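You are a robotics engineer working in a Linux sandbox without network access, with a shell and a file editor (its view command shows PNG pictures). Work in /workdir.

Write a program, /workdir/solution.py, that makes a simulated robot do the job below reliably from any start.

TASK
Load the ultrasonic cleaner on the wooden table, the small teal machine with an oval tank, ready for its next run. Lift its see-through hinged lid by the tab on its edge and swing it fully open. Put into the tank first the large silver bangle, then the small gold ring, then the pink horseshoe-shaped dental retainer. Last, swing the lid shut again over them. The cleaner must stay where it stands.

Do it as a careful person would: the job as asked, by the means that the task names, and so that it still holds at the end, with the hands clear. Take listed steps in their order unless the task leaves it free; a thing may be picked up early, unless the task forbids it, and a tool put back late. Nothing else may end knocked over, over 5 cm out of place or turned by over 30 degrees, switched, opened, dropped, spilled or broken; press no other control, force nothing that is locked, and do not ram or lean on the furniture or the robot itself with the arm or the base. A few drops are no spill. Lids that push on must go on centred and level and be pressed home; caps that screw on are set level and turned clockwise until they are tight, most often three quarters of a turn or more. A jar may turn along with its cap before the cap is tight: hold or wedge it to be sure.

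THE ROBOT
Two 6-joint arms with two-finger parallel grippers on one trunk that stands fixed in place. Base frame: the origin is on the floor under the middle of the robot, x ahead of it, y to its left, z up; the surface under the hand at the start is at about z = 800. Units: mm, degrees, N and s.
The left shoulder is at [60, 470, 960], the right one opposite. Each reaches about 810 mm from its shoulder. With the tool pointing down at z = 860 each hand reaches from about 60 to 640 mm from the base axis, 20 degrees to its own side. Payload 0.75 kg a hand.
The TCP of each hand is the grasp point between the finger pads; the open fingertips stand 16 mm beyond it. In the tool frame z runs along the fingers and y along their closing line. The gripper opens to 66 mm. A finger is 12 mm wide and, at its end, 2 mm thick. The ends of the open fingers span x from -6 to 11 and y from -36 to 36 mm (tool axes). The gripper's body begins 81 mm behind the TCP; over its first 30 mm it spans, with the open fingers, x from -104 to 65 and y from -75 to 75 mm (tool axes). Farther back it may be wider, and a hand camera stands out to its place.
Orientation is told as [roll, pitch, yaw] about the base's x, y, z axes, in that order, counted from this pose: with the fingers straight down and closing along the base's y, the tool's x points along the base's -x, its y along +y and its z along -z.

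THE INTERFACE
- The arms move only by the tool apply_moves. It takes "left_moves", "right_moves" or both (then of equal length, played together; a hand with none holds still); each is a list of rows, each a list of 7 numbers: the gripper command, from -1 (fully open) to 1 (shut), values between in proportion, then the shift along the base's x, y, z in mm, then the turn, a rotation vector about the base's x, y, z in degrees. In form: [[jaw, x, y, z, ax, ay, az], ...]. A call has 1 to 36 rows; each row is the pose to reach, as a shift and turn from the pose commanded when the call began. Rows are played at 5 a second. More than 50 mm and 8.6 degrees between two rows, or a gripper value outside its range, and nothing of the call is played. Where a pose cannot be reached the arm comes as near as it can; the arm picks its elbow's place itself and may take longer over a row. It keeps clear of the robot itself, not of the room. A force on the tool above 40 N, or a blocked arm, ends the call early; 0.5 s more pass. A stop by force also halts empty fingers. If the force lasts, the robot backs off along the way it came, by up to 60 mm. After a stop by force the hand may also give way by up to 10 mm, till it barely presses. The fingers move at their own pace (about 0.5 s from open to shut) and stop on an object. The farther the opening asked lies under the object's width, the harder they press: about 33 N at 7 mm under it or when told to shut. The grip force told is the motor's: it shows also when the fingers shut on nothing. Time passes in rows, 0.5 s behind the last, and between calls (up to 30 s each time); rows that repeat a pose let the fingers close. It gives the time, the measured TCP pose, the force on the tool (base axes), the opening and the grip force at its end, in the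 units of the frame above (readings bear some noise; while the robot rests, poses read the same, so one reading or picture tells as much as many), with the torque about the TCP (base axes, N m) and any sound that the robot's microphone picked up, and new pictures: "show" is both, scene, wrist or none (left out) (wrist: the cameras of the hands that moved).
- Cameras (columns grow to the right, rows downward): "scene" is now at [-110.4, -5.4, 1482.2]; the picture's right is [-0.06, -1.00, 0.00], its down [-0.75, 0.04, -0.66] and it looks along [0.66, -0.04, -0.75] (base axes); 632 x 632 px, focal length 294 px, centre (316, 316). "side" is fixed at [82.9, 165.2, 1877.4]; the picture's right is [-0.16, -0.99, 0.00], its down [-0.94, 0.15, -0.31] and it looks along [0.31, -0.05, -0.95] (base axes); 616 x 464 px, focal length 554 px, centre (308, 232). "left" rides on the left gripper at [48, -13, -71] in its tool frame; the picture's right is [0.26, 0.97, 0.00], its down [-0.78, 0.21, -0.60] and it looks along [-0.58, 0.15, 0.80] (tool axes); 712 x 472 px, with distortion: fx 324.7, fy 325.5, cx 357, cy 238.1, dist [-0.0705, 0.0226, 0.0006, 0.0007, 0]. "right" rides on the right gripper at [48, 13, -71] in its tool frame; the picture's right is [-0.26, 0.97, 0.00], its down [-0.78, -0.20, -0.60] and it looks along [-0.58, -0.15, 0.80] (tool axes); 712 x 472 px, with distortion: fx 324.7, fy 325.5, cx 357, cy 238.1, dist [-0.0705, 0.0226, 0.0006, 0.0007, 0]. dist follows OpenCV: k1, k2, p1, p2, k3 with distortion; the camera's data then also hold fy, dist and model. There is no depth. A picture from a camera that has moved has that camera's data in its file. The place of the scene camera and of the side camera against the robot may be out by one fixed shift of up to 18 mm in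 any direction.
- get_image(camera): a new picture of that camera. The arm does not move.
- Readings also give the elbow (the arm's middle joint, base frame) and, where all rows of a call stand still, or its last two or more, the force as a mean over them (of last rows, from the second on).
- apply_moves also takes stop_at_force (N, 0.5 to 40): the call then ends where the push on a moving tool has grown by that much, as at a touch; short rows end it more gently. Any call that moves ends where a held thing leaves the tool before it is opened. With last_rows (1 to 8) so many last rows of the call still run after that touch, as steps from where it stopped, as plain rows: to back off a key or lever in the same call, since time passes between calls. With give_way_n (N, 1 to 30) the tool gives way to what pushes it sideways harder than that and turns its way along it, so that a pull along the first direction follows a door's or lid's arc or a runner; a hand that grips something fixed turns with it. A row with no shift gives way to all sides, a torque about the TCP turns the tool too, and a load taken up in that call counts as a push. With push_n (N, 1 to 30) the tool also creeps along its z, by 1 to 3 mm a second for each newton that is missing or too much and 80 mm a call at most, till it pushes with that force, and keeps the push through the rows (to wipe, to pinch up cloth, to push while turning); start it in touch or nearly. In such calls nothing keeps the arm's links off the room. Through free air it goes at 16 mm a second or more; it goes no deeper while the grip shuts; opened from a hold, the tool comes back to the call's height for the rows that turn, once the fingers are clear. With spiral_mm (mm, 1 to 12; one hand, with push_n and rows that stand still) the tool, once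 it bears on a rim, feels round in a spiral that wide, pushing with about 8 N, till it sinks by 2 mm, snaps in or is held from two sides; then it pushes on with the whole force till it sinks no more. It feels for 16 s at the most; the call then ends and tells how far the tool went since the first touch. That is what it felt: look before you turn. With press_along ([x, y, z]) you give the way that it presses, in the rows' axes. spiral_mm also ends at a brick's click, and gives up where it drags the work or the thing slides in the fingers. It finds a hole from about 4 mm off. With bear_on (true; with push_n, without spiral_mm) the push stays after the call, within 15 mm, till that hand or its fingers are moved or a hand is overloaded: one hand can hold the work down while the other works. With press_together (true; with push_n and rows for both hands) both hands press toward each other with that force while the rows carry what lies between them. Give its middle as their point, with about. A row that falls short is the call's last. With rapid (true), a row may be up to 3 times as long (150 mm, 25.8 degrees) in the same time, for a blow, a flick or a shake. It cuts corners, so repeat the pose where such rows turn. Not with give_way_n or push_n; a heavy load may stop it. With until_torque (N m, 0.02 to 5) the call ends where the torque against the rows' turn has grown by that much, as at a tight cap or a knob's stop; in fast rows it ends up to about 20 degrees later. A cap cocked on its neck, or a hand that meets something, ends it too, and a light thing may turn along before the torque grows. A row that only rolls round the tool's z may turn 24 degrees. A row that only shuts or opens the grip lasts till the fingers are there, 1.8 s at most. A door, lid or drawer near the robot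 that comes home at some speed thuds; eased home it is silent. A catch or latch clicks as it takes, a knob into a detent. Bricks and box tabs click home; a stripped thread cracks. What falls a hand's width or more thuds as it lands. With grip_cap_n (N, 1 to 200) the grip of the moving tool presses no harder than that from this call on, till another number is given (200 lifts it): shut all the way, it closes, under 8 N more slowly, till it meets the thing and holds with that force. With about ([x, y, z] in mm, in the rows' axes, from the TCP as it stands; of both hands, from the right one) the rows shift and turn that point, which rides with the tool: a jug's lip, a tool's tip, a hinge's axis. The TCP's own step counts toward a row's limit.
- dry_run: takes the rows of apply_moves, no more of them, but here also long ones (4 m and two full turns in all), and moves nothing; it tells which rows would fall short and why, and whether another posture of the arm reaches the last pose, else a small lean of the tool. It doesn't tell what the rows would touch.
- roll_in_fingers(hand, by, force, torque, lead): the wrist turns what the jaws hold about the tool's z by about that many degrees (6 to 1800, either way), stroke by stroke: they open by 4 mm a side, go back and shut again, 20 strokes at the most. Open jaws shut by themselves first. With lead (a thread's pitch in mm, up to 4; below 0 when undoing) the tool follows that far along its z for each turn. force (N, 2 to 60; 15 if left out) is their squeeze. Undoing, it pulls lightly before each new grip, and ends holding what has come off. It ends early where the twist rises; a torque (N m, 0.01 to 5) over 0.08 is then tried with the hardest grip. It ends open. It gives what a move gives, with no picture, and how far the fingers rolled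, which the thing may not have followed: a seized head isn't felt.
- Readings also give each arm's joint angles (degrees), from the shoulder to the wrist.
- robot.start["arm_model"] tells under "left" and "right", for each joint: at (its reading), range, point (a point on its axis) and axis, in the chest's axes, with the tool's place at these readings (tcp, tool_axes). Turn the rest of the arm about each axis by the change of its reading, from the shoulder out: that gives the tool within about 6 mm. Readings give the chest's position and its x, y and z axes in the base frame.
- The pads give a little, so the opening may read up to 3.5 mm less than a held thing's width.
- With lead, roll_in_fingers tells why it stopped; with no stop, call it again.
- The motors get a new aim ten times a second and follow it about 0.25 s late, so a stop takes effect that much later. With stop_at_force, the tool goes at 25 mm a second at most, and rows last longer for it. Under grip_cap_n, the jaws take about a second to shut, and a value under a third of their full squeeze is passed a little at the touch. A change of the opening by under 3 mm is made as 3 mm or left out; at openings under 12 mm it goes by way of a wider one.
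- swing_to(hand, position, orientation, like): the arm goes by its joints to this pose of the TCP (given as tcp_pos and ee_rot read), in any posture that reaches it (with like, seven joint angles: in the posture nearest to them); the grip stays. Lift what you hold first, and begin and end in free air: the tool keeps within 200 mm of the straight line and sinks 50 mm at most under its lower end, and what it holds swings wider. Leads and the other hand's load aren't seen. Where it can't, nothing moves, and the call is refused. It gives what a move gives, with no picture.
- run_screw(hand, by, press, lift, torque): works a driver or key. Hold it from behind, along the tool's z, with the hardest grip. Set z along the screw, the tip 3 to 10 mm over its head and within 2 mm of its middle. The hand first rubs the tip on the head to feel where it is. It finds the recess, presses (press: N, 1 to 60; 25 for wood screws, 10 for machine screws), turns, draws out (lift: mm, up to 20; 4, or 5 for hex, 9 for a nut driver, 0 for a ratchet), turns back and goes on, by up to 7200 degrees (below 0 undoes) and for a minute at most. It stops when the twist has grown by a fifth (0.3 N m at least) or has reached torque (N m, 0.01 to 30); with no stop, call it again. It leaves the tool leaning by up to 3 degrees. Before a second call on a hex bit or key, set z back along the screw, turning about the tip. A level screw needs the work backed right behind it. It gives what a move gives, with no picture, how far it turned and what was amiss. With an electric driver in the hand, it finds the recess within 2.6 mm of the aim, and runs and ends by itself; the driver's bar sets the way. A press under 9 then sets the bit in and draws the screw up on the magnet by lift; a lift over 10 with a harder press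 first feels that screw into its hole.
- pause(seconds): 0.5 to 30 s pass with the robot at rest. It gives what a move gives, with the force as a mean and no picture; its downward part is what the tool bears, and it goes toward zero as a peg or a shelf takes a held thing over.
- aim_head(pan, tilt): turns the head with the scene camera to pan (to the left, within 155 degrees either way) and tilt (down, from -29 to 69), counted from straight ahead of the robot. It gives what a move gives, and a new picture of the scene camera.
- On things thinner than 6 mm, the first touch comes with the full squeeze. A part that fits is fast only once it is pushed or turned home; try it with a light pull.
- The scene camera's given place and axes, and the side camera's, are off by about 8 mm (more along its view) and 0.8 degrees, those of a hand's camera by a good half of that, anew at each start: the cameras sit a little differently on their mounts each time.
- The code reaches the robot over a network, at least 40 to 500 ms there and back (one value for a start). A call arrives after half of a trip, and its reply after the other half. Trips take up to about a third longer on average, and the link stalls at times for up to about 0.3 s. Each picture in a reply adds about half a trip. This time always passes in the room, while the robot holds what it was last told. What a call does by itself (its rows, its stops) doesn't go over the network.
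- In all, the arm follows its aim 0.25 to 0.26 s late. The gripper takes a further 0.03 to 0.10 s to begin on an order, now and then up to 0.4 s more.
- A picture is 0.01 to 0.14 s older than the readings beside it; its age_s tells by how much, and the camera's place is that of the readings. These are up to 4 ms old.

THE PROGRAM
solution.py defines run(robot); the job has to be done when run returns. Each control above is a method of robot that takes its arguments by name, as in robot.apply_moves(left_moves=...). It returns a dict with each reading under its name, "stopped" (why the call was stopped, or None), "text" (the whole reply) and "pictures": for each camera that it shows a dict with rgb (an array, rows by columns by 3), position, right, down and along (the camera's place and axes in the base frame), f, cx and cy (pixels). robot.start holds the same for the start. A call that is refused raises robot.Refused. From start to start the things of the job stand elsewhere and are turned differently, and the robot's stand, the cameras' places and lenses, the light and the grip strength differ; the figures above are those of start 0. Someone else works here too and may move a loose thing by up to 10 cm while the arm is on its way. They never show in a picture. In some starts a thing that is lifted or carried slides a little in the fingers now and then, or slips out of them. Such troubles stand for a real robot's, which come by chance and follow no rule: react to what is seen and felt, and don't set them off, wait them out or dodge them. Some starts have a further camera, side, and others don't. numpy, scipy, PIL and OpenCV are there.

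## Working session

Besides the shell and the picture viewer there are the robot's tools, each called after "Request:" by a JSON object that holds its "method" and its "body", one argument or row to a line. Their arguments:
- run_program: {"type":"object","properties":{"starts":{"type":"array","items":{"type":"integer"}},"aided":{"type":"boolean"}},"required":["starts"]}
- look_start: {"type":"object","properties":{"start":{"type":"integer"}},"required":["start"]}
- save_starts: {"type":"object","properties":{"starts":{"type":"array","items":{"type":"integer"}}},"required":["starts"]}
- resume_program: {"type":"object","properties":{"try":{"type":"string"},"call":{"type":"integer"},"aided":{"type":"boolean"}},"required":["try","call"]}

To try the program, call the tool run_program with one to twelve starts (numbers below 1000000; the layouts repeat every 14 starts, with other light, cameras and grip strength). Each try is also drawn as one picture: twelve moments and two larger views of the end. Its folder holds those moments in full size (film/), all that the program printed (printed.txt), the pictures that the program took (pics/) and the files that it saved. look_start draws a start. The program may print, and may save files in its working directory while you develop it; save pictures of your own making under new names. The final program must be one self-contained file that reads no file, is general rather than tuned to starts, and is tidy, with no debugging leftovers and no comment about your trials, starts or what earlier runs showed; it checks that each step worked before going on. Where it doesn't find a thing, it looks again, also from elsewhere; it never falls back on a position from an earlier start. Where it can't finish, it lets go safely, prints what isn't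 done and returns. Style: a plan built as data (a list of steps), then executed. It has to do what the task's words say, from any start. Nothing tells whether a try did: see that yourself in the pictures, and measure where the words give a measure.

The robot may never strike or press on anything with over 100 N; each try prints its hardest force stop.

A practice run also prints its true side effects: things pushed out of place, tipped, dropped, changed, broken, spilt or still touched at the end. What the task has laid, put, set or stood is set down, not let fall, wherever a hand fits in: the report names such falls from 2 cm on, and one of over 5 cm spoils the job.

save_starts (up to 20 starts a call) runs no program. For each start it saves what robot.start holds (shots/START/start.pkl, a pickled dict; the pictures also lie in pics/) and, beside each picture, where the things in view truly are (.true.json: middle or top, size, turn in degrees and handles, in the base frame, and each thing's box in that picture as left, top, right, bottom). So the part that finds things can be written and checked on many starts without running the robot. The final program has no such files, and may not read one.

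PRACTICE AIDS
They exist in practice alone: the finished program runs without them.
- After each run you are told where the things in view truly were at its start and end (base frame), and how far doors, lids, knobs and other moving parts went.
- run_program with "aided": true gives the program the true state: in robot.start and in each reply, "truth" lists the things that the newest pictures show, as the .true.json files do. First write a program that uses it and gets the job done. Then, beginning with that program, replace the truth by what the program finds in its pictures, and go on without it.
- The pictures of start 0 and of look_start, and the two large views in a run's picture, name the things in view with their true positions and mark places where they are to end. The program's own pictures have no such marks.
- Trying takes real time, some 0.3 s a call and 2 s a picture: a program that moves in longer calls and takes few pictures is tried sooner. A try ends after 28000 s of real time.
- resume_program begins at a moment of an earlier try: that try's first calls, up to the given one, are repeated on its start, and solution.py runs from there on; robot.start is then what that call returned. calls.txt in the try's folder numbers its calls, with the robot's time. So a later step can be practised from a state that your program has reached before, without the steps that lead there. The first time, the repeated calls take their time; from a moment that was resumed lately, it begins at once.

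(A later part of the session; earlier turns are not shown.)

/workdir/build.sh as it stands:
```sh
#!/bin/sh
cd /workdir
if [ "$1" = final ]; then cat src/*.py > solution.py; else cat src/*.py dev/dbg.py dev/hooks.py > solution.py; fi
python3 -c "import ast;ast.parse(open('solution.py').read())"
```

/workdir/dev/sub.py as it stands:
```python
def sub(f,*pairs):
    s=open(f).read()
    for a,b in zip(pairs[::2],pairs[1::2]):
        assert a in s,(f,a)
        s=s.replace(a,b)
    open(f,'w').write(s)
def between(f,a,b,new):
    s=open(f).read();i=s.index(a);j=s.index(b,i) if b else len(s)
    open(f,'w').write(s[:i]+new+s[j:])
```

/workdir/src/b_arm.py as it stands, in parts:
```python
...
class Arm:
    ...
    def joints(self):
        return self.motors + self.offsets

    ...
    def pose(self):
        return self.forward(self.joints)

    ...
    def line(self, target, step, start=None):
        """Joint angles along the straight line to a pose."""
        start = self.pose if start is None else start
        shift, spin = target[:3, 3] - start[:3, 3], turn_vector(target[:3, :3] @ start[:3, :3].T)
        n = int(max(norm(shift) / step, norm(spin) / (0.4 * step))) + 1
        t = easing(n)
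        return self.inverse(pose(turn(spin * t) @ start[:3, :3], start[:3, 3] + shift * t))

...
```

```bash
cd /workdir; for s in 5012 5018 5020 5022; do echo "== $s"; grep -E "^t=|Done|Trouble|inspected|sound|grip" runs/059_start$s/trace.txt | cut -c1-150; done
```

```text
== 5012
  inspected: lid 0.0 +- 0.0 [414.8 -17.8 800.2] -41.3
Done: find the cleaner
t=54 stroke right 0->100 [24.6 51.5  0.7  0. ] cost 32
  inspected: lid 0.0 +- 0.0 [417.3 -17.8 799.4] -41.8
  grip 31.5 [-6.8, -8.3, 1.0] 19.4
  inspected: lid 100.0 +- 0.8 [418.6 -17.7 798.8] -42.4
Done: swing the lid fully open
t=149 pick silver bangle right tilt 1 cost 1 + 24 dark 118
  grip 7.0 [-0.2, 0.0, -0.1] 23.5
t=180 set [-30.6  18.8  65.5] width 7.0
Done: put the silver bangle into the tank
t=230 pick gold ring right tilt 26 cost 16 + 31 dark 97
  grip 3.5 [1.6, 1.4, 0.3] 20.3
t=262 set [-35.   23.2  64.3] width 3.5
Done: put the gold ring into the tank
t=310 pick dental retainer left tilt 5 cost 3 + 46 dark 4
  grip 9.9 [-5.7, 2.3, -0.5] 19.0
t=342 set [29.3 24.3 69.4] width 9.9
Done: put the dental retainer into the tank
t=387 stroke right 100->0 [53.7 36.6  0.   0.2] cost 32
  grip 31.7 [-6.1, -7.8, 0.2] 19.5
  inspected: lid 0.0 +- 0.7 [421.2 -14.7 799.7] -43.1
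Done: swing the lid shut
Done: take the hands clear
t=477
== 5018
  inspected: lid 0.0 +- 0.0 [497.1  50.3 799.8] -3.5
Done: find the cleaner
t=51 stroke right 0->35 [46.6 45.  -0.9  0. ] cost 11
  inspected: lid 0.0 +- 0.0 [498.8  50.3 799.8] -1.5
  grip 31.6 [-2.7, -3.2, 3.3] 20.0
  inspected: lid 36.8 +- 0.3 [498.9  53.2 799.5] -2.0
t=140 stroke left 37->100 [-44.4 -55.3   0.4  -0. ] cost 12
  grip 31.6 [-1.0, 2.4, 3.6] 19.7
  grip 31.6 [-9.9, 4.2, -1.6] 19.4
  inspected: lid 100.0 +- 0.5 [500.   52.8 800. ] -2.5
Done: swing the lid fully open
t=234 pick silver bangle right tilt 22 cost 13 + 86 dark 32
  grip 6.5 [7.3, 3.2, 0.1] 25.5
t=264 set [ 8.9 28.1 71.4] width 6.1
Done: put the silver bangle into the tank
t=294 pick gold ring right tilt 26 cost 23 + 67 dark 16
  grip 3.4 [2.6, 1.4, -0.6] 20.2
t=326 set [-3.2 25.9 64.4] width 3.4
Done: put the gold ring into the tank
t=369 pick dental retainer left tilt 14 cost 26 + 65 dark 441
  grip 10.5 [7.4, -3.5, 0.1] 18.0
t=410 set [-10.6   1.8  72.9] width 10.5
Done: put the dental retainer into the tank
t=442 stroke left 100->35 [-55.  -44.5   0.1   0. ] cost 14
  grip 31.6 [0.3, 1.6, 3.8] 19.4
  inspected: lid 34.2 +- 0.9 [501.2  49.8 799.5] -2.3
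t=502 stroke right 34->0 [48.7 48.4 -0.5  0. ] cost 12
  grip 31.6 [-12.2, -9.8, 0.0] 19.6
  inspected: lid 0.2 +- 0.5 [502.   49.7 799.6] -1.8
Done: swing the lid shut
Done: take the hands clear
t=581
== 5020
  inspected: lid 0.0 +- 0.0 [480.   11.8 799.9] 87.6
Done: find the cleaner
t=54 stroke left 0->100 [-29.8 -55.5   1.    7.4] cost 91
  grip 31.9 [-5.9, 7.1, 1.6] 18.5
  inspected: lid 100.0 +- 0.4 [474.8   7.4 800.2] 90.2
Done: swing the lid fully open
  inspected: lid 100.0 +- 0.3 [479.6  13.4 801.4] 90.0
t=162 pick silver bangle right tilt 7 cost 13 + 52 dark 74
  grip 7.0 [2.5, 1.3, 1.3] 23.5
t=203 set [-29.6   8.   71.6] width 7.0
Done: put the silver bangle into the tank
t=242 pick gold ring right tilt 26 cost 22 + 41 dark 37
  grip 4.1 [1.0, 0.6, -0.4] 20.3
t=287 set [-28.   12.4  68. ] width 4.1
Done: put the gold ring into the tank
t=337 pick dental retainer left tilt 0 cost 14 + 60 dark 526
  grip 10.6 [-0.1, -1.4, 0.3] 17.4
t=368 set [36.2  8.8 70.6] width 10.6
Done: put the dental retainer into the tank
t=404 stroke left 100->0 [-50.2 -28.    1.    7.9] cost 86
  grip 32.2 [4.8, -16.0, -0.2] 19.7
  inspected: lid 0.0 +- 0.5 [486.3  22.4 799.1] 88.3
Done: swing the lid shut
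Done: take the hands clear
t=482
== 5022
  inspected: lid 0.0 +- 0.0 [474.7  23.7 800.6] 3.2
Done: find the cleaner
t=59 stroke right 0->35 [36.6 35.1 -0.5 -0. ] cost 7
  inspected: lid 0.0 +- 0.0 [481.5  27.2 801.5] 4.7
  grip 31.7 [-13.4, -8.6, 1.1] 19.3
  inspected: lid 35.8 +- 0.3 [485.8  30.8 802. ] 4.3
t=162 stroke left 36->100 [-46.2 -55.9   0.4  -0. ] cost 15
  grip 31.7 [-7.5, 7.4, -0.9] 20.0
  grip 31.5 [17.9, -15.6, 2.0] 19.7
  inspected: lid 100.0 +- 0.5 [485.6  31.5 802.5] 4.6
Done: swing the lid fully open
t=252 pick silver bangle right tilt 14 cost 11 + 42 dark 59
  grip 7.0 [3.6, 2.3, -0.2] 23.5
t=289 set [27.3 22.8 69.3] width 7.0
Done: put the silver bangle into the tank
t=320 pick gold ring right tilt 26 cost 18 + 32 dark 10
  grip 3.6 [4.1, 4.1, 0.4] 20.1
t=351 set [23.  28.1 64.3] width 3.6
   STOP stopped in row 3 (right hand): the force on the tool passed its limit at 40 N (the readings are from after the stop); the commanded pose is no
Done: put the gold ring into the tank
t=404 pick dental retainer left tilt 2 cost 1 + 66 dark 342
  grip 9.9 [-0.7, -0.5, 1.2] 19.1
t=439 set [-15.3  -8.1  70.1] width 9.9
Done: put the dental retainer into the tank
t=483 stroke left 100->35 [-70.2 -44.2   0.   -0.8] cost 19
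  grip 31.5 [-11.5, 4.9, 0.7] 19.6
  inspected: lid 34.6 +- 0.8 [485.7  30.  802.5] 4.6
t=541 stroke right 35->0 [43.7 44.2 -0.6  0. ] cost 11
  grip 31.5 [-9.9, -5.0, 1.1] 19.8
  grip 31.7 [-1.0, 0.9, -2.3] 20.5
  grip 31.7 [-11.3, -6.8, -0.1] 20.0
  inspected: lid 0.2 +- 0.5 [486.9  30.4 802.5] 4.9
Done: swing the lid shut
Done: take the hands clear
t=633
```

View /workdir/runs/059_start5022/film.png

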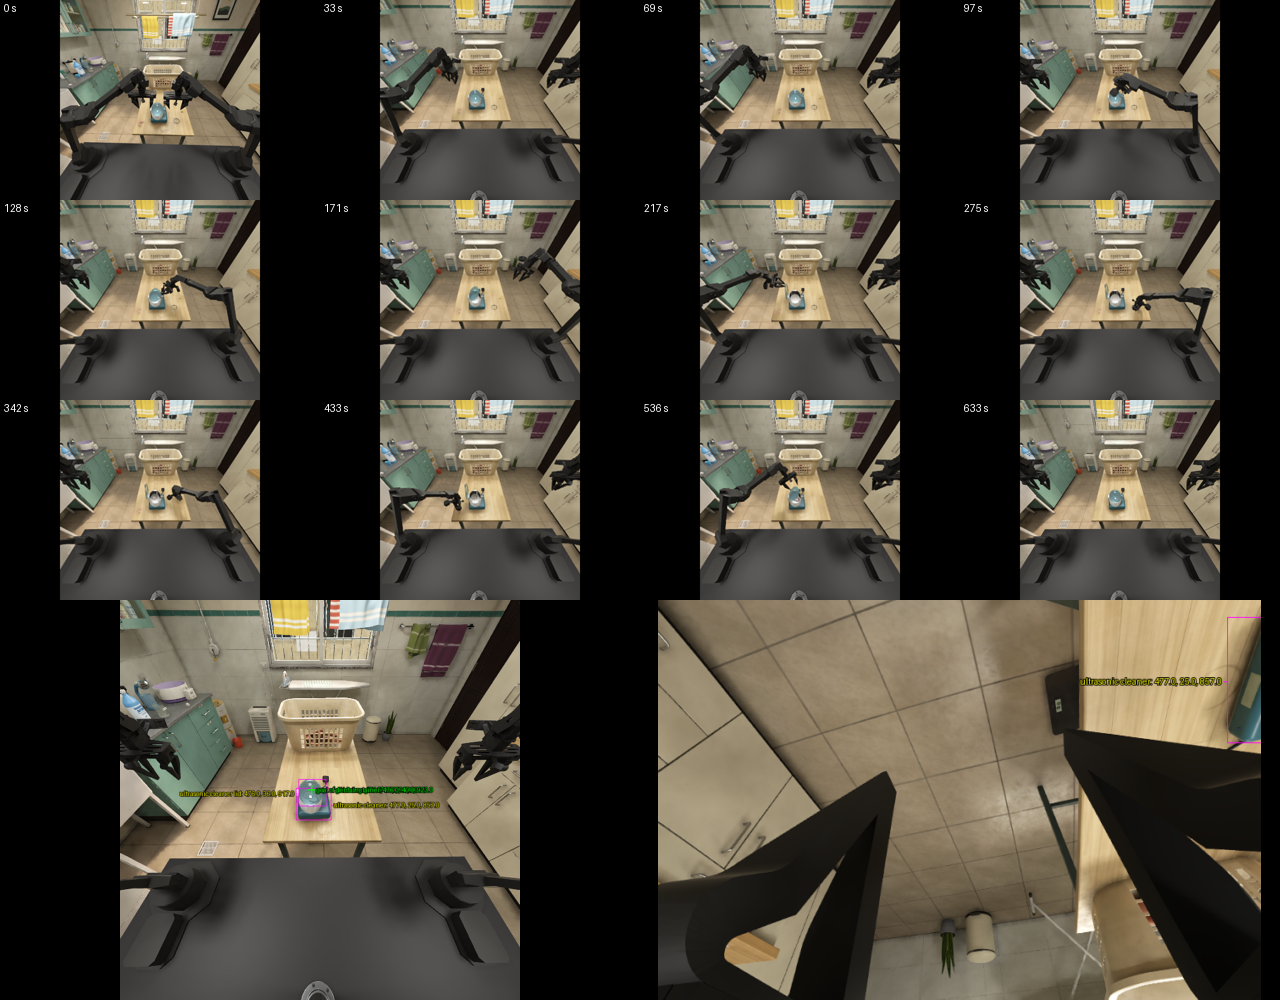

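```bash
cd /workdir; sed -n 60p runs/059_start5017/trace.txt | cut -c1-900; grep -n "" runs/059_start5017/calls.txt | sed -n 75,100p | cut -c1-260; grep -l "STOP" runs/05*/trace.txt | while read f; do echo $f; grep -A3 -B1 "STOP" $f | cut -c1-110 | grep -v "^ \["; done | head -80
```

```text
   STOP stopped in row 1 (right hand): the force on the tool passed its limit at 40 N (the readings are from after the stop); the commanded pose is now the measured one time_s: 206.6 left_tcp_pos: [308.8, 470.8, 1169.1] left_ee_rot: [0.1, -5.9, -0.1] left_wrist_force: [-0.2, -1.0, -0.2] left_mean force: [0.4, -0.11, 0.32] left_ft_torque: [0.02, 0.0, 0.0] left_grip_width: 66.0 left_gripper_force: 0.1 left_joint angles: [-0.1, -21.0, 0.0, 90.2, -0.1, 104.9, -0.3] left_elbow: [7.9, 470.0, 1261.0] right_tcp_pos: [503.4, -151.5, 820.5] right_ee_rot: [-3.0, -27.2, 36.5] right_wrist_force: [3.4, 2.1, 0.9] right_mean force: [2.48, 2.05, -0.48] right_ft_torque: [-0.18, 0.3, -0.04] right_grip_width: 3.1 right_gripper_force: 27.2 right_joint angles: [36.8, 33.4, 0.0, 93.5, -7.0, 26.2, 6.5] right_elbow: [231.9, -341.3, 1178.0] right joints allow a turn about the tool's
75:75 181.2 s apply_moves
76:76 183.1 s apply_moves
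77:77 183.9 s apply_moves
78:78 185.6 s apply_moves
79:79 186.4 s apply_moves
80:80 187.2 s apply_moves
81:81 188.0 s apply_moves
82:82 189.0 s apply_moves
83:83 189.8 s apply_moves
84:84 191.4 s apply_moves
85:85 192.6 s apply_moves
86:86 193.4 s apply_moves
87:87 194.2 s apply_moves
88:88 195.0 s apply_moves
89:89 196.0 s apply_moves
90:90 196.8 s apply_moves
91:91 198.3 s apply_moves
92:92 199.5 s apply_moves
93:93 200.3 s apply_moves
94:94 201.1 s apply_moves
95:95 201.9 s apply_moves
96:96 202.7 s apply_moves
97:97 203.5 s apply_moves
98:98 204.5 s apply_moves
99:99 205.3 s apply_moves
100:100 206.6 s apply_moves
runs/052_start137/trace.txt
  #21 near right share 0.87 n 144 clear 100 lid 99.7 [-0.1 -0.5 -0.9] [ 0.7 -1.1 -0.6] (99.2, [466.0, 49.0, 85
   STOP stopped in row 10 (right hand): the force on the tool passed its limit at 40 N (the readings are from 
   path [[  52.2   45.7   43.6   -0.8   73.  -106.1]
runs/056_start2008/trace.txt
  lowered [0.3 0.2 0.6]
   STOP stopped in row 3 (right hand): the force on the tool passed its limit at 40 N (the readings are from a
   path [[53.6 61.8 27.2 -7.9 62.8 -3.1]
runs/056_start2010/trace.txt
  #22 near right share 0.76 n 167 clear 110 lid 98.0 [ 4.1  1.4 -1.6] [0.8 2.3 1. ] (100.0, [481.0, 15.0, 855.
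   STOP stopped in row 4 (right hand): the force on the tool passed its limit at 40 N (the readings are from a
   path [[ 48.   43.1  43.1   0.4  77.4 -41.8]
runs/059_start5017/trace.txt
  #18 find gold ring reach 60 score 0.51 at [ 504.7 -157.6  800. ] yaw 0 
   STOP stopped in row 1 (right hand): the force on the tool passed its limit at 40 N (the readings are from a
   path [[36.8 33.5 93.3 -4.5 26.9  8.9]
   now [36.7 33.3 93.5 -4.7 26.3  9. ]
runs/059_start5022/trace.txt
  lowered [-2.3 -0.3 -3.4]
   STOP stopped in row 3 (right hand): the force on the tool passed its limit at 40 N (the readings are from a
   path [[ 49.5  56.7  36.4  -2.1  55.5 160. ]
```

```bash
cd /workdir; python3 - <<'E'
import sys; sys.path.insert(0,'dev')
from sub import sub
sub('src/b_arm.py','''        """Joint angles along the straight line to a pose."""
        start = self.pose if start is None else start
''','''        """Joint angles along the straight line to a pose, in shorter steps where the elbow is nearly straight."""
        start = self.pose if start is None else start
        step *= np.clip(self.joints[2] / 50, 0.7, 1) ** 2
''')
E
./build.sh final; awk 'length>120{print FILENAME": "FNR": "length}' solution.py; grep -n "open(\|pickle\|truth\|print(" solution.py; cp solution.py dev/final_v1.py; wc -l solution.py
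```

```text
270:    def open(self, opening):
1351:            arm.open(JAW_OPEN)
1392:        arm.open(JAW_OPEN)
1401:            arm.open(JAW_OPEN)
1433:        arm.open(JAW_OPEN)
1465:        arm.open(thing.opening)
1532:                return arm.open(arm.load.wall + RELEASE_PLAY)
1537:            arm.open(JAW_OPEN)
1545:            arm.open(JAW_OPEN)
1556:                print(trouble)
1560:                arm.open(min(arm.width + 12, JAW_OPEN))
1563:                arm.open(JAW_OPEN)
1592:        print("Trouble:", trouble)
1607:            print("Not done:", "; ".join(step[0] for step in PLAN[index:]))
1609:        print("Done:", name)
1611 solution.py
```

Request:
{"method": "run_program", "body": {
  "starts": [70012,70013,81200,81215,92402,92417,123456,234567,345678,456789,567892,678903],
  "aided": false
}}

```text
start 70012: the program ran to its end; ended at 406 s after 166 calls; force stops 0; side effects: none; picture: runs/060_start70012/film.png
truly, at the start (base frame, mm): ultrasonic cleaner lid middle [379.0, 17.0, 914.0], turned to -0.0 degrees (shut 0.0, open 100.0); silver bangle middle [379.0, -221.0, 803.0], turned 179.0 degrees; ultrasonic cleaner middle [366.0, 15.0, 855.0], turned -84.0 degrees; gold ring middle [523.0, -162.0, 802.0], turned -33.0 degrees; dental retainer middle [410.0, 182.0, 805.0], turned -34.0 degrees; ultrasonic start button middle [307.0, -37.0, 859.0], slid to -0.0 (shut 0.0, open 4.0)
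truly, at the end (base frame, mm): ultrasonic cleaner lid middle [377.0, 17.0, 914.0], turned to -0.0 degrees (shut 0.0, open 100.0); silver bangle middle [379.0, 45.0, 863.0], turned 9.0 degrees; ultrasonic cleaner middle [364.0, 15.0, 855.0], turned -84.0 degrees; gold ring middle [378.0, 39.0, 862.0], turned -87.0 degrees; dental retainer middle [385.0, -28.0, 865.0], turned 59.0 degrees
truly, parts that move: ultrasonic cleaner lid turns from 0 (shut) to 100 (open) degrees: -0 at the start, -0 to 100 on the way, -0 at the end; ultrasonic start button slides from 0 (shut) to 4 (open) mm: -0 at the start, -0 to -0 on the way, -0 at the end
Done: find the cleaner
Done: swing the lid fully open
Done: put the silver bangle into the tank
Done: put the gold ring into the tank
Done: put the dental retainer into the tank
Done: swing the lid shut
Done: take the hands clear

start 70013: the program ran to its end; ended at 406 s after 160 calls; force stops 0; side effects: none; picture: runs/060_start70013/film.png
truly, at the start (base frame, mm): ultrasonic cleaner lid middle [396.0, 44.0, 915.0], turned to -0.0 degrees (shut 0.0, open 100.0); silver bangle middle [365.0, -262.0, 803.0], turned -19.0 degrees; ultrasonic cleaner middle [397.0, 32.0, 856.0], turned 3.0 degrees; gold ring middle [477.0, -269.0, 802.0], turned 52.0 degrees; dental retainer middle [620.0, 234.0, 805.0], turned 30.0 degrees; ultrasonic start button middle [446.0, -30.0, 859.0], slid to -0.0 (shut 0.0, open 4.0); ultrasonic cleaner plug middle [473.0, 178.0, 821.0], turned 1.0 degrees; ultrasonic cleaner cord middle [475.0, 95.0, 812.0]
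truly, at the end (base frame, mm): ultrasonic cleaner lid middle [396.0, 46.0, 915.0], turned to -0.0 degrees (shut 0.0, open 100.0); silver bangle middle [425.0, 52.0, 865.0], turned 156.0 degrees; ultrasonic cleaner middle [397.0, 34.0, 856.0], turned 2.0 degrees; gold ring middle [425.0, 48.0, 863.0], turned 72.0 degrees; dental retainer middle [368.0, 51.0, 866.0], turned 83.0 degrees
truly, parts that move: ultrasonic cleaner lid turns from 0 (shut) to 100 (open) degrees: -0 at the start, -0 to 99.9 on the way, -0 at the end; ultrasonic start button slides from 0 (shut) to 4 (open) mm: -0 at the start, -0 to -0 on the way, -0 at the end
Done: find the cleaner
Done: swing the lid fully open
Done: put the silver bangle into the tank
Done: put the gold ring into the tank
Done: put the dental retainer into the tank
Done: swing the lid shut
Done: take the hands clear

start 81200: the program ran to its end; ended at 399 s after 164 calls; force stops 0; side effects: none; picture: runs/060_start81200/film.png
truly, at the start (base frame, mm): ultrasonic cleaner lid middle [425.0, -16.0, 915.0], turned to -0.0 degrees (shut 0.0, open 100.0); silver bangle middle [385.0, -262.0, 803.0], turned 166.0 degrees; ultrasonic cleaner middle [417.0, -25.0, 856.0], turned -42.0 degrees; gold ring middle [564.0, -267.0, 802.0], turned 71.0 degrees; dental retainer middle [491.0, 175.0, 805.0], turned 33.0 degrees; ultrasonic start button middle [407.0, -103.0, 859.0], slid to -0.0 (shut 0.0, open 4.0)
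truly, at the end (base frame, mm): ultrasonic cleaner lid middle [425.0, -17.0, 915.0], turned to -0.0 degrees (shut 0.0, open 100.0); silver bangle middle [450.0, -33.0, 864.0], turned -157.0 degrees; ultrasonic cleaner middle [416.0, -26.0, 856.0], turned -43.0 degrees; gold ring middle [442.0, -37.0, 863.0], turned -140.0 degrees; dental retainer middle [394.0, 5.0, 866.0], turned 148.0 degrees
truly, parts that move: ultrasonic cleaner lid turns from 0 (shut) to 100 (open) degrees: -0 at the start, -0 to 100 on the way, -0 at the end; ultrasonic start button slides from 0 (shut) to 4 (open) mm: -0 at the start, -0 to -0 on the way, -0 at the end
Done: find the cleaner
Done: swing the lid fully open
Done: put the silver bangle into the tank
Done: put the gold ring into the tank
Done: put the dental retainer into the tank
Done: swing the lid shut
Done: take the hands clear

start 81215: the program ran to its end; ended at 392 s after 174 calls; force stops 0; side effects: none; picture: runs/060_start81215/film.png
truly, at the start (base frame, mm): ultrasonic cleaner lid middle [511.0, -34.0, 914.0], turned to -0.0 degrees (shut 0.0, open 100.0); silver bangle middle [311.0, -177.0, 803.0], turned 178.0 degrees; ultrasonic cleaner middle [498.0, -34.0, 855.0], turned -90.0 degrees; gold ring middle [373.0, -177.0, 802.0], turned 90.0 degrees; dental retainer middle [347.0, 196.0, 805.0], turned -60.0 degrees; ultrasonic start button middle [433.0, -79.0, 859.0], slid to -0.0 (shut 0.0, open 4.0)
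truly, at the end (base frame, mm): ultrasonic cleaner lid middle [509.0, -33.0, 914.0], turned to -0.0 degrees (shut 0.0, open 100.0); silver bangle middle [518.0, -5.0, 863.0], turned 55.0 degrees; ultrasonic cleaner middle [496.0, -34.0, 855.0], turned -87.0 degrees; gold ring middle [517.0, -5.0, 862.0], turned 62.0 degrees; dental retainer middle [524.0, -67.0, 865.0], turned -36.0 degrees
truly, parts that move: ultrasonic cleaner lid turns from 0 (shut) to 100 (open) degrees: -0 at the start, -0 to 100 on the way, -0 at the end; ultrasonic start button slides from 0 (shut) to 4 (open) mm: -0 at the start, -0 to -0 on the way, -0 at the end
Done: find the cleaner
Done: swing the lid fully open
Done: put the silver bangle into the tank
Done: put the gold ring into the tank
Done: put the dental retainer into the tank
Done: swing the lid shut
Done: take the hands clear

start 92402: the program ran to its end; ended at 424 s after 180 calls; force stops 0; side effects: none; picture: runs/060_start92402/film.png
truly, at the start (base frame, mm): ultrasonic cleaner lid middle [467.0, 48.0, 914.0], turned to -0.0 degrees (shut 0.0, open 100.0); silver bangle middle [328.0, -210.0, 803.0], turned -174.0 degrees; ultrasonic cleaner middle [454.0, 47.0, 855.0], turned -85.0 degrees; gold ring middle [492.0, -87.0, 802.0], turned -147.0 degrees; dental retainer middle [487.0, 220.0, 805.0], turned -54.0 degrees; ultrasonic start button middle [394.0, -4.0, 859.0], slid to -0.0 (shut 0.0, open 4.0)
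truly, at the end (base frame, mm): ultrasonic cleaner lid middle [466.0, 47.0, 914.0], turned to -0.0 degrees (shut 0.0, open 100.0); silver bangle middle [478.0, 17.0, 863.0], turned -105.0 degrees; ultrasonic cleaner middle [453.0, 46.0, 855.0], turned -84.0 degrees; gold ring middle [482.0, 25.0, 862.0], turned 158.0 degrees; dental retainer middle [451.0, 66.0, 865.0], turned 37.0 degrees
truly, parts that move: ultrasonic cleaner lid turns from 0 (shut) to 100 (open) degrees: -0 at the start, -0 to 100 on the way, -0 at the end; ultrasonic start button slides from 0 (shut) to 4 (open) mm: -0 at the start, -0 to -0 on the way, -0 at the end
Done: find the cleaner
Done: swing the lid fully open
Done: put the silver bangle into the tank
Done: put the gold ring into the tank
Done: put the dental retainer into the tank
Done: swing the lid shut
Done: take the hands clear

start 92417: the program ran to its end; ended at 407 s after 167 calls; force stops 0; side effects: none; picture: runs/060_start92417/film.png
truly, at the start (base frame, mm): ultrasonic cleaner lid middle [508.0, 1.0, 914.0], turned to -0.0 degrees (shut 0.0, open 100.0); silver bangle middle [302.0, -181.0, 803.0], turned -11.0 degrees; ultrasonic cleaner middle [501.0, 12.0, 855.0], turned -147.0 degrees; gold ring middle [431.0, -200.0, 802.0], turned -127.0 degrees; dental retainer middle [314.0, 211.0, 805.0], turned 135.0 degrees; ultrasonic start button middle [428.0, 42.0, 859.0], slid to -0.0 (shut 0.0, open 4.0)
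truly, at the end (base frame, mm): ultrasonic cleaner lid middle [508.0, 1.0, 914.0], turned to -0.0 degrees (shut 0.0, open 100.0); silver bangle middle [495.0, -11.0, 863.0], turned -44.0 degrees; ultrasonic cleaner middle [501.0, 11.0, 855.0], turned -147.0 degrees; gold ring middle [495.0, -17.0, 862.0], turned -122.0 degrees; dental retainer middle [539.0, 18.0, 865.0], turned 71.0 degrees
truly, parts that move: ultrasonic cleaner lid turns from 0 (shut) to 100 (open) degrees: -0 at the start, -0 to 99.7 on the way, -0 at the end; ultrasonic start button slides from 0 (shut) to 4 (open) mm: -0 at the start, -0 to -0 on the way, -0 at the end
Done: find the cleaner
Done: swing the lid fully open
Done: put the silver bangle into the tank
Done: put the gold ring into the tank
Done: put the dental retainer into the tank
Done: swing the lid shut
Done: take the hands clear

start 123456: the program ran to its end; ended at 400 s after 163 calls; force stops 0; side effects: none; picture: runs/060_start123456/film.png
truly, at the start (base frame, mm): ultrasonic cleaner lid middle [358.0, 85.0, 914.0], turned to -0.0 degrees (shut 0.0, open 100.0); silver bangle middle [333.0, -158.0, 803.0], turned -134.0 degrees; ultrasonic cleaner middle [369.0, 79.0, 855.0], turned 63.0 degrees; gold ring middle [548.0, -36.0, 802.0], turned -82.0 degrees; dental retainer middle [405.0, 299.0, 805.0], turned -29.0 degrees; ultrasonic cleaner plug middle [298.0, 222.0, 821.0], turned 0.0 degrees; ultrasonic cleaner cord middle [275.0, 145.0, 822.0]; ultrasonic start button middle [448.0, 90.0, 859.0], slid to -0.0 (shut 0.0, open 4.0)
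truly, at the end (base frame, mm): ultrasonic cleaner lid middle [356.0, 85.0, 914.0], turned to -0.0 degrees (shut 0.0, open 100.0); silver bangle middle [368.0, 111.0, 863.0], turned 82.0 degrees; ultrasonic cleaner middle [367.0, 79.0, 855.0], turned 62.0 degrees; gold ring middle [365.0, 105.0, 862.0], turned -129.0 degrees; dental retainer middle [337.0, 69.0, 865.0], turned 142.0 degrees; ultrasonic cleaner plug middle [298.0, 222.0, 821.0], turned 0.0 degrees
truly, parts that move: ultrasonic cleaner lid turns from 0 (shut) to 100 (open) degrees: -0 at the start, -0 to 100 on the way, -0 at the end; ultrasonic start button slides from 0 (shut) to 4 (open) mm: -0 at the start, -0 to -0 on the way, -0 at the end
Done: find the cleaner
Done: swing the lid fully open
Done: put the silver bangle into the tank
Done: put the gold ring into the tank
Done: put the dental retainer into the tank
Done: swing the lid shut
Done: take the hands clear

start 234567: the program ran to its end; ended at 433 s after 191 calls; force stops 0; side effects: none; picture: runs/060_start234567/film.png
truly, at the start (base frame, mm): ultrasonic cleaner lid middle [456.0, 55.0, 914.0], turned to -0.0 degrees (shut 0.0, open 100.0); silver bangle middle [381.0, -204.0, 803.0], turned -177.0 degrees; ultrasonic cleaner middle [468.0, 50.0, 855.0], turned 67.0 degrees; gold ring middle [456.0, -184.0, 802.0], turned 84.0 degrees; dental retainer middle [500.0, 223.0, 805.0], turned 72.0 degrees; ultrasonic cleaner cord middle [368.0, 111.0, 822.0]; ultrasonic cleaner plug middle [392.0, 189.0, 821.0], turned 0.0 degrees; ultrasonic start button middle [545.0, 66.0, 859.0], slid to -0.0 (shut 0.0, open 4.0)
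truly, at the end (base frame, mm): ultrasonic cleaner lid middle [451.0, 55.0, 914.0], turned to -0.0 degrees (shut 0.0, open 100.0); silver bangle middle [441.0, 40.0, 863.0], turned 116.0 degrees; ultrasonic cleaner middle [463.0, 51.0, 855.0], turned 68.0 degrees; gold ring middle [432.0, 39.0, 862.0], turned -53.0 degrees; dental retainer middle [476.0, 74.0, 868.0], turned -99.0 degrees
truly, parts that move: ultrasonic cleaner lid turns from 0 (shut) to 100 (open) degrees: -0 at the start, -0 to 100 on the way, -0 at the end; ultrasonic start button slides from 0 (shut) to 4 (open) mm: -0 at the start, -0 to -0 on the way, -0 at the end
Done: find the cleaner
Done: swing the lid fully open
Done: put the silver bangle into the tank
Done: put the gold ring into the tank
Done: put the dental retainer into the tank
Done: swing the lid shut
Done: take the hands clear

start 345678: the program ran to its end; ended at 392 s after 165 calls; force stops 0; side effects: none; picture: runs/060_start345678/film.png
truly, at the start (base frame, mm): ultrasonic cleaner lid middle [358.0, 85.0, 914.0], turned to -0.0 degrees (shut 0.0, open 100.0); silver bangle middle [333.0, -158.0, 803.0], turned -134.0 degrees; ultrasonic cleaner middle [369.0, 79.0, 855.0], turned 63.0 degrees; gold ring middle [548.0, -36.0, 802.0], turned -82.0 degrees; dental retainer middle [405.0, 299.0, 805.0], turned -29.0 degrees; ultrasonic cleaner plug middle [298.0, 222.0, 821.0], turned 0.0 degrees; ultrasonic cleaner cord middle [275.0, 145.0, 822.0]; ultrasonic start button middle [448.0, 90.0, 859.0], slid to -0.0 (shut 0.0, open 4.0)
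truly, at the end (base frame, mm): ultrasonic cleaner lid middle [355.0, 85.0, 914.0], turned to -0.0 degrees (shut 0.0, open 100.0); silver bangle middle [339.0, 59.0, 863.0], turned -142.0 degrees; ultrasonic cleaner middle [366.0, 79.0, 855.0], turned 62.0 degrees; gold ring middle [337.0, 51.0, 862.0], turned -133.0 degrees; dental retainer middle [376.0, 100.0, 865.0], turned -50.0 degrees; ultrasonic cleaner plug middle [298.0, 222.0, 821.0], turned -1.0 degrees
truly, parts that move: ultrasonic cleaner lid turns from 0 (shut) to 100 (open) degrees: -0 at the start, -0 to 100 on the way, -0 at the end; ultrasonic start button slides from 0 (shut) to 4 (open) mm: -0 at the start, -0 to -0 on the way, -0 at the end
Done: find the cleaner
Done: swing the lid fully open
Done: put the silver bangle into the tank
Done: put the gold ring into the tank
Done: put the dental retainer into the tank
Done: swing the lid shut
Done: take the hands clear

start 456789: the program ran to its end; ended at 417 s after 174 calls; force stops 0; side effects: none; picture: runs/060_start456789/film.png
truly, at the start (base frame, mm): ultrasonic cleaner lid middle [456.0, 55.0, 914.0], turned to -0.0 degrees (shut 0.0, open 100.0); silver bangle middle [381.0, -204.0, 803.0], turned -177.0 degrees; ultrasonic cleaner middle [468.0, 50.0, 855.0], turned 67.0 degrees; gold ring middle [456.0, -184.0, 802.0], turned 84.0 degrees; dental retainer middle [500.0, 223.0, 805.0], turned 72.0 degrees; ultrasonic cleaner cord middle [368.0, 111.0, 822.0]; ultrasonic cleaner plug middle [392.0, 189.0, 821.0], turned 0.0 degrees; ultrasonic start button middle [545.0, 66.0, 859.0], slid to -0.0 (shut 0.0, open 4.0)
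truly, at the end (base frame, mm): ultrasonic cleaner lid middle [453.0, 55.0, 914.0], turned to -0.0 degrees (shut 0.0, open 100.0); silver bangle middle [441.0, 38.0, 863.0], turned 114.0 degrees; ultrasonic cleaner middle [465.0, 50.0, 855.0], turned 66.0 degrees; gold ring middle [433.0, 40.0, 862.0], turned -128.0 degrees; dental retainer middle [477.0, 72.0, 868.0], turned -103.0 degrees
truly, parts that move: ultrasonic cleaner lid turns from 0 (shut) to 100 (open) degrees: -0 at the start, -0 to 100 on the way, -0 at the end; ultrasonic start button slides from 0 (shut) to 4 (open) mm: -0 at the start, -0 to -0 on the way, -0 at the end
Done: find the cleaner
Done: swing the lid fully open
Done: put the silver bangle into the tank
Done: put the gold ring into the tank
Done: put the dental retainer into the tank
Done: swing the lid shut
Done: take the hands clear

start 567892: the program ran to its end; ended at 562 s after 224 calls; force stops 0; side effects: none; picture: runs/060_start567892/film.png
truly, at the start (base frame, mm): ultrasonic cleaner lid middle [475.0, 36.0, 917.0], turned to -0.0 degrees (shut 0.0, open 100.0); silver bangle middle [418.0, -160.0, 803.0], turned -102.0 degrees; ultrasonic cleaner middle [475.0, 26.0, 857.0], turned 4.0 degrees; gold ring middle [540.0, -236.0, 802.0], turned -33.0 degrees; dental retainer middle [378.0, 203.0, 805.0], turned -22.0 degrees; ultrasonic start button middle [524.0, -37.0, 858.0], slid to -0.0 (shut 0.0, open 4.0)
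truly, at the end (base frame, mm): ultrasonic cleaner lid middle [475.0, 36.0, 917.0], turned to -0.0 degrees (shut 0.0, open 100.0); silver bangle middle [453.0, 48.0, 867.0], turned 125.0 degrees; ultrasonic cleaner middle [476.0, 26.0, 857.0], turned 4.0 degrees; gold ring middle [451.0, 36.0, 865.0], turned -96.0 degrees; dental retainer middle [508.0, 39.0, 868.0], turned 104.0 degrees
truly, parts that move: ultrasonic cleaner lid turns from 0 (shut) to 100 (open) degrees: -0 at the start, -0 to 99.2 on the way, -0 at the end; ultrasonic start button slides from 0 (shut) to 4 (open) mm: -0 at the start, -0 to -0 on the way, -0 at the end
Done: find the cleaner
Done: swing the lid fully open
Done: put the silver bangle into the tank
Done: put the gold ring into the tank
Done: put the dental retainer into the tank
Trouble: the cleaner did not look as expected
Done: swing the lid shut
Done: take the hands clear

start 678903: the program ran to its end; ended at 492 s after 178 calls; force stops 0; side effects: none; picture: runs/060_start678903/film.png
truly, at the start (base frame, mm): ultrasonic cleaner lid middle [511.0, -34.0, 914.0], turned to -0.0 degrees (shut 0.0, open 100.0); silver bangle middle [311.0, -177.0, 803.0], turned 178.0 degrees; ultrasonic cleaner middle [498.0, -34.0, 855.0], turned -90.0 degrees; gold ring middle [373.0, -177.0, 802.0], turned 90.0 degrees; dental retainer middle [347.0, 196.0, 805.0], turned -60.0 degrees; ultrasonic start button middle [433.0, -79.0, 859.0], slid to -0.0 (shut 0.0, open 4.0)
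truly, at the end (base frame, mm): ultrasonic cleaner lid middle [507.0, -32.0, 914.0], turned to -0.0 degrees (shut 0.0, open 100.0); silver bangle middle [507.0, -4.0, 863.0], turned 39.0 degrees; ultrasonic cleaner middle [494.0, -33.0, 855.0], turned -88.0 degrees; gold ring middle [507.0, -7.0, 862.0], turned 45.0 degrees; dental retainer middle [518.0, -66.0, 865.0], turned -44.0 degrees
truly, parts that move: ultrasonic cleaner lid turns from 0 (shut) to 100 (open) degrees: -0 at the start, -0 to 100 on the way, -0 at the end; ultrasonic start button slides from 0 (shut) to 4 (open) mm: -0 at the start, -0 to -0 on the way, -0 at the end
Done: find the cleaner
Done: swing the lid fully open
Done: put the silver bangle into the tank
Done: put the gold ring into the tank
Done: put the dental retainer into the tank
Done: swing the lid shut
Done: take the hands clear
```

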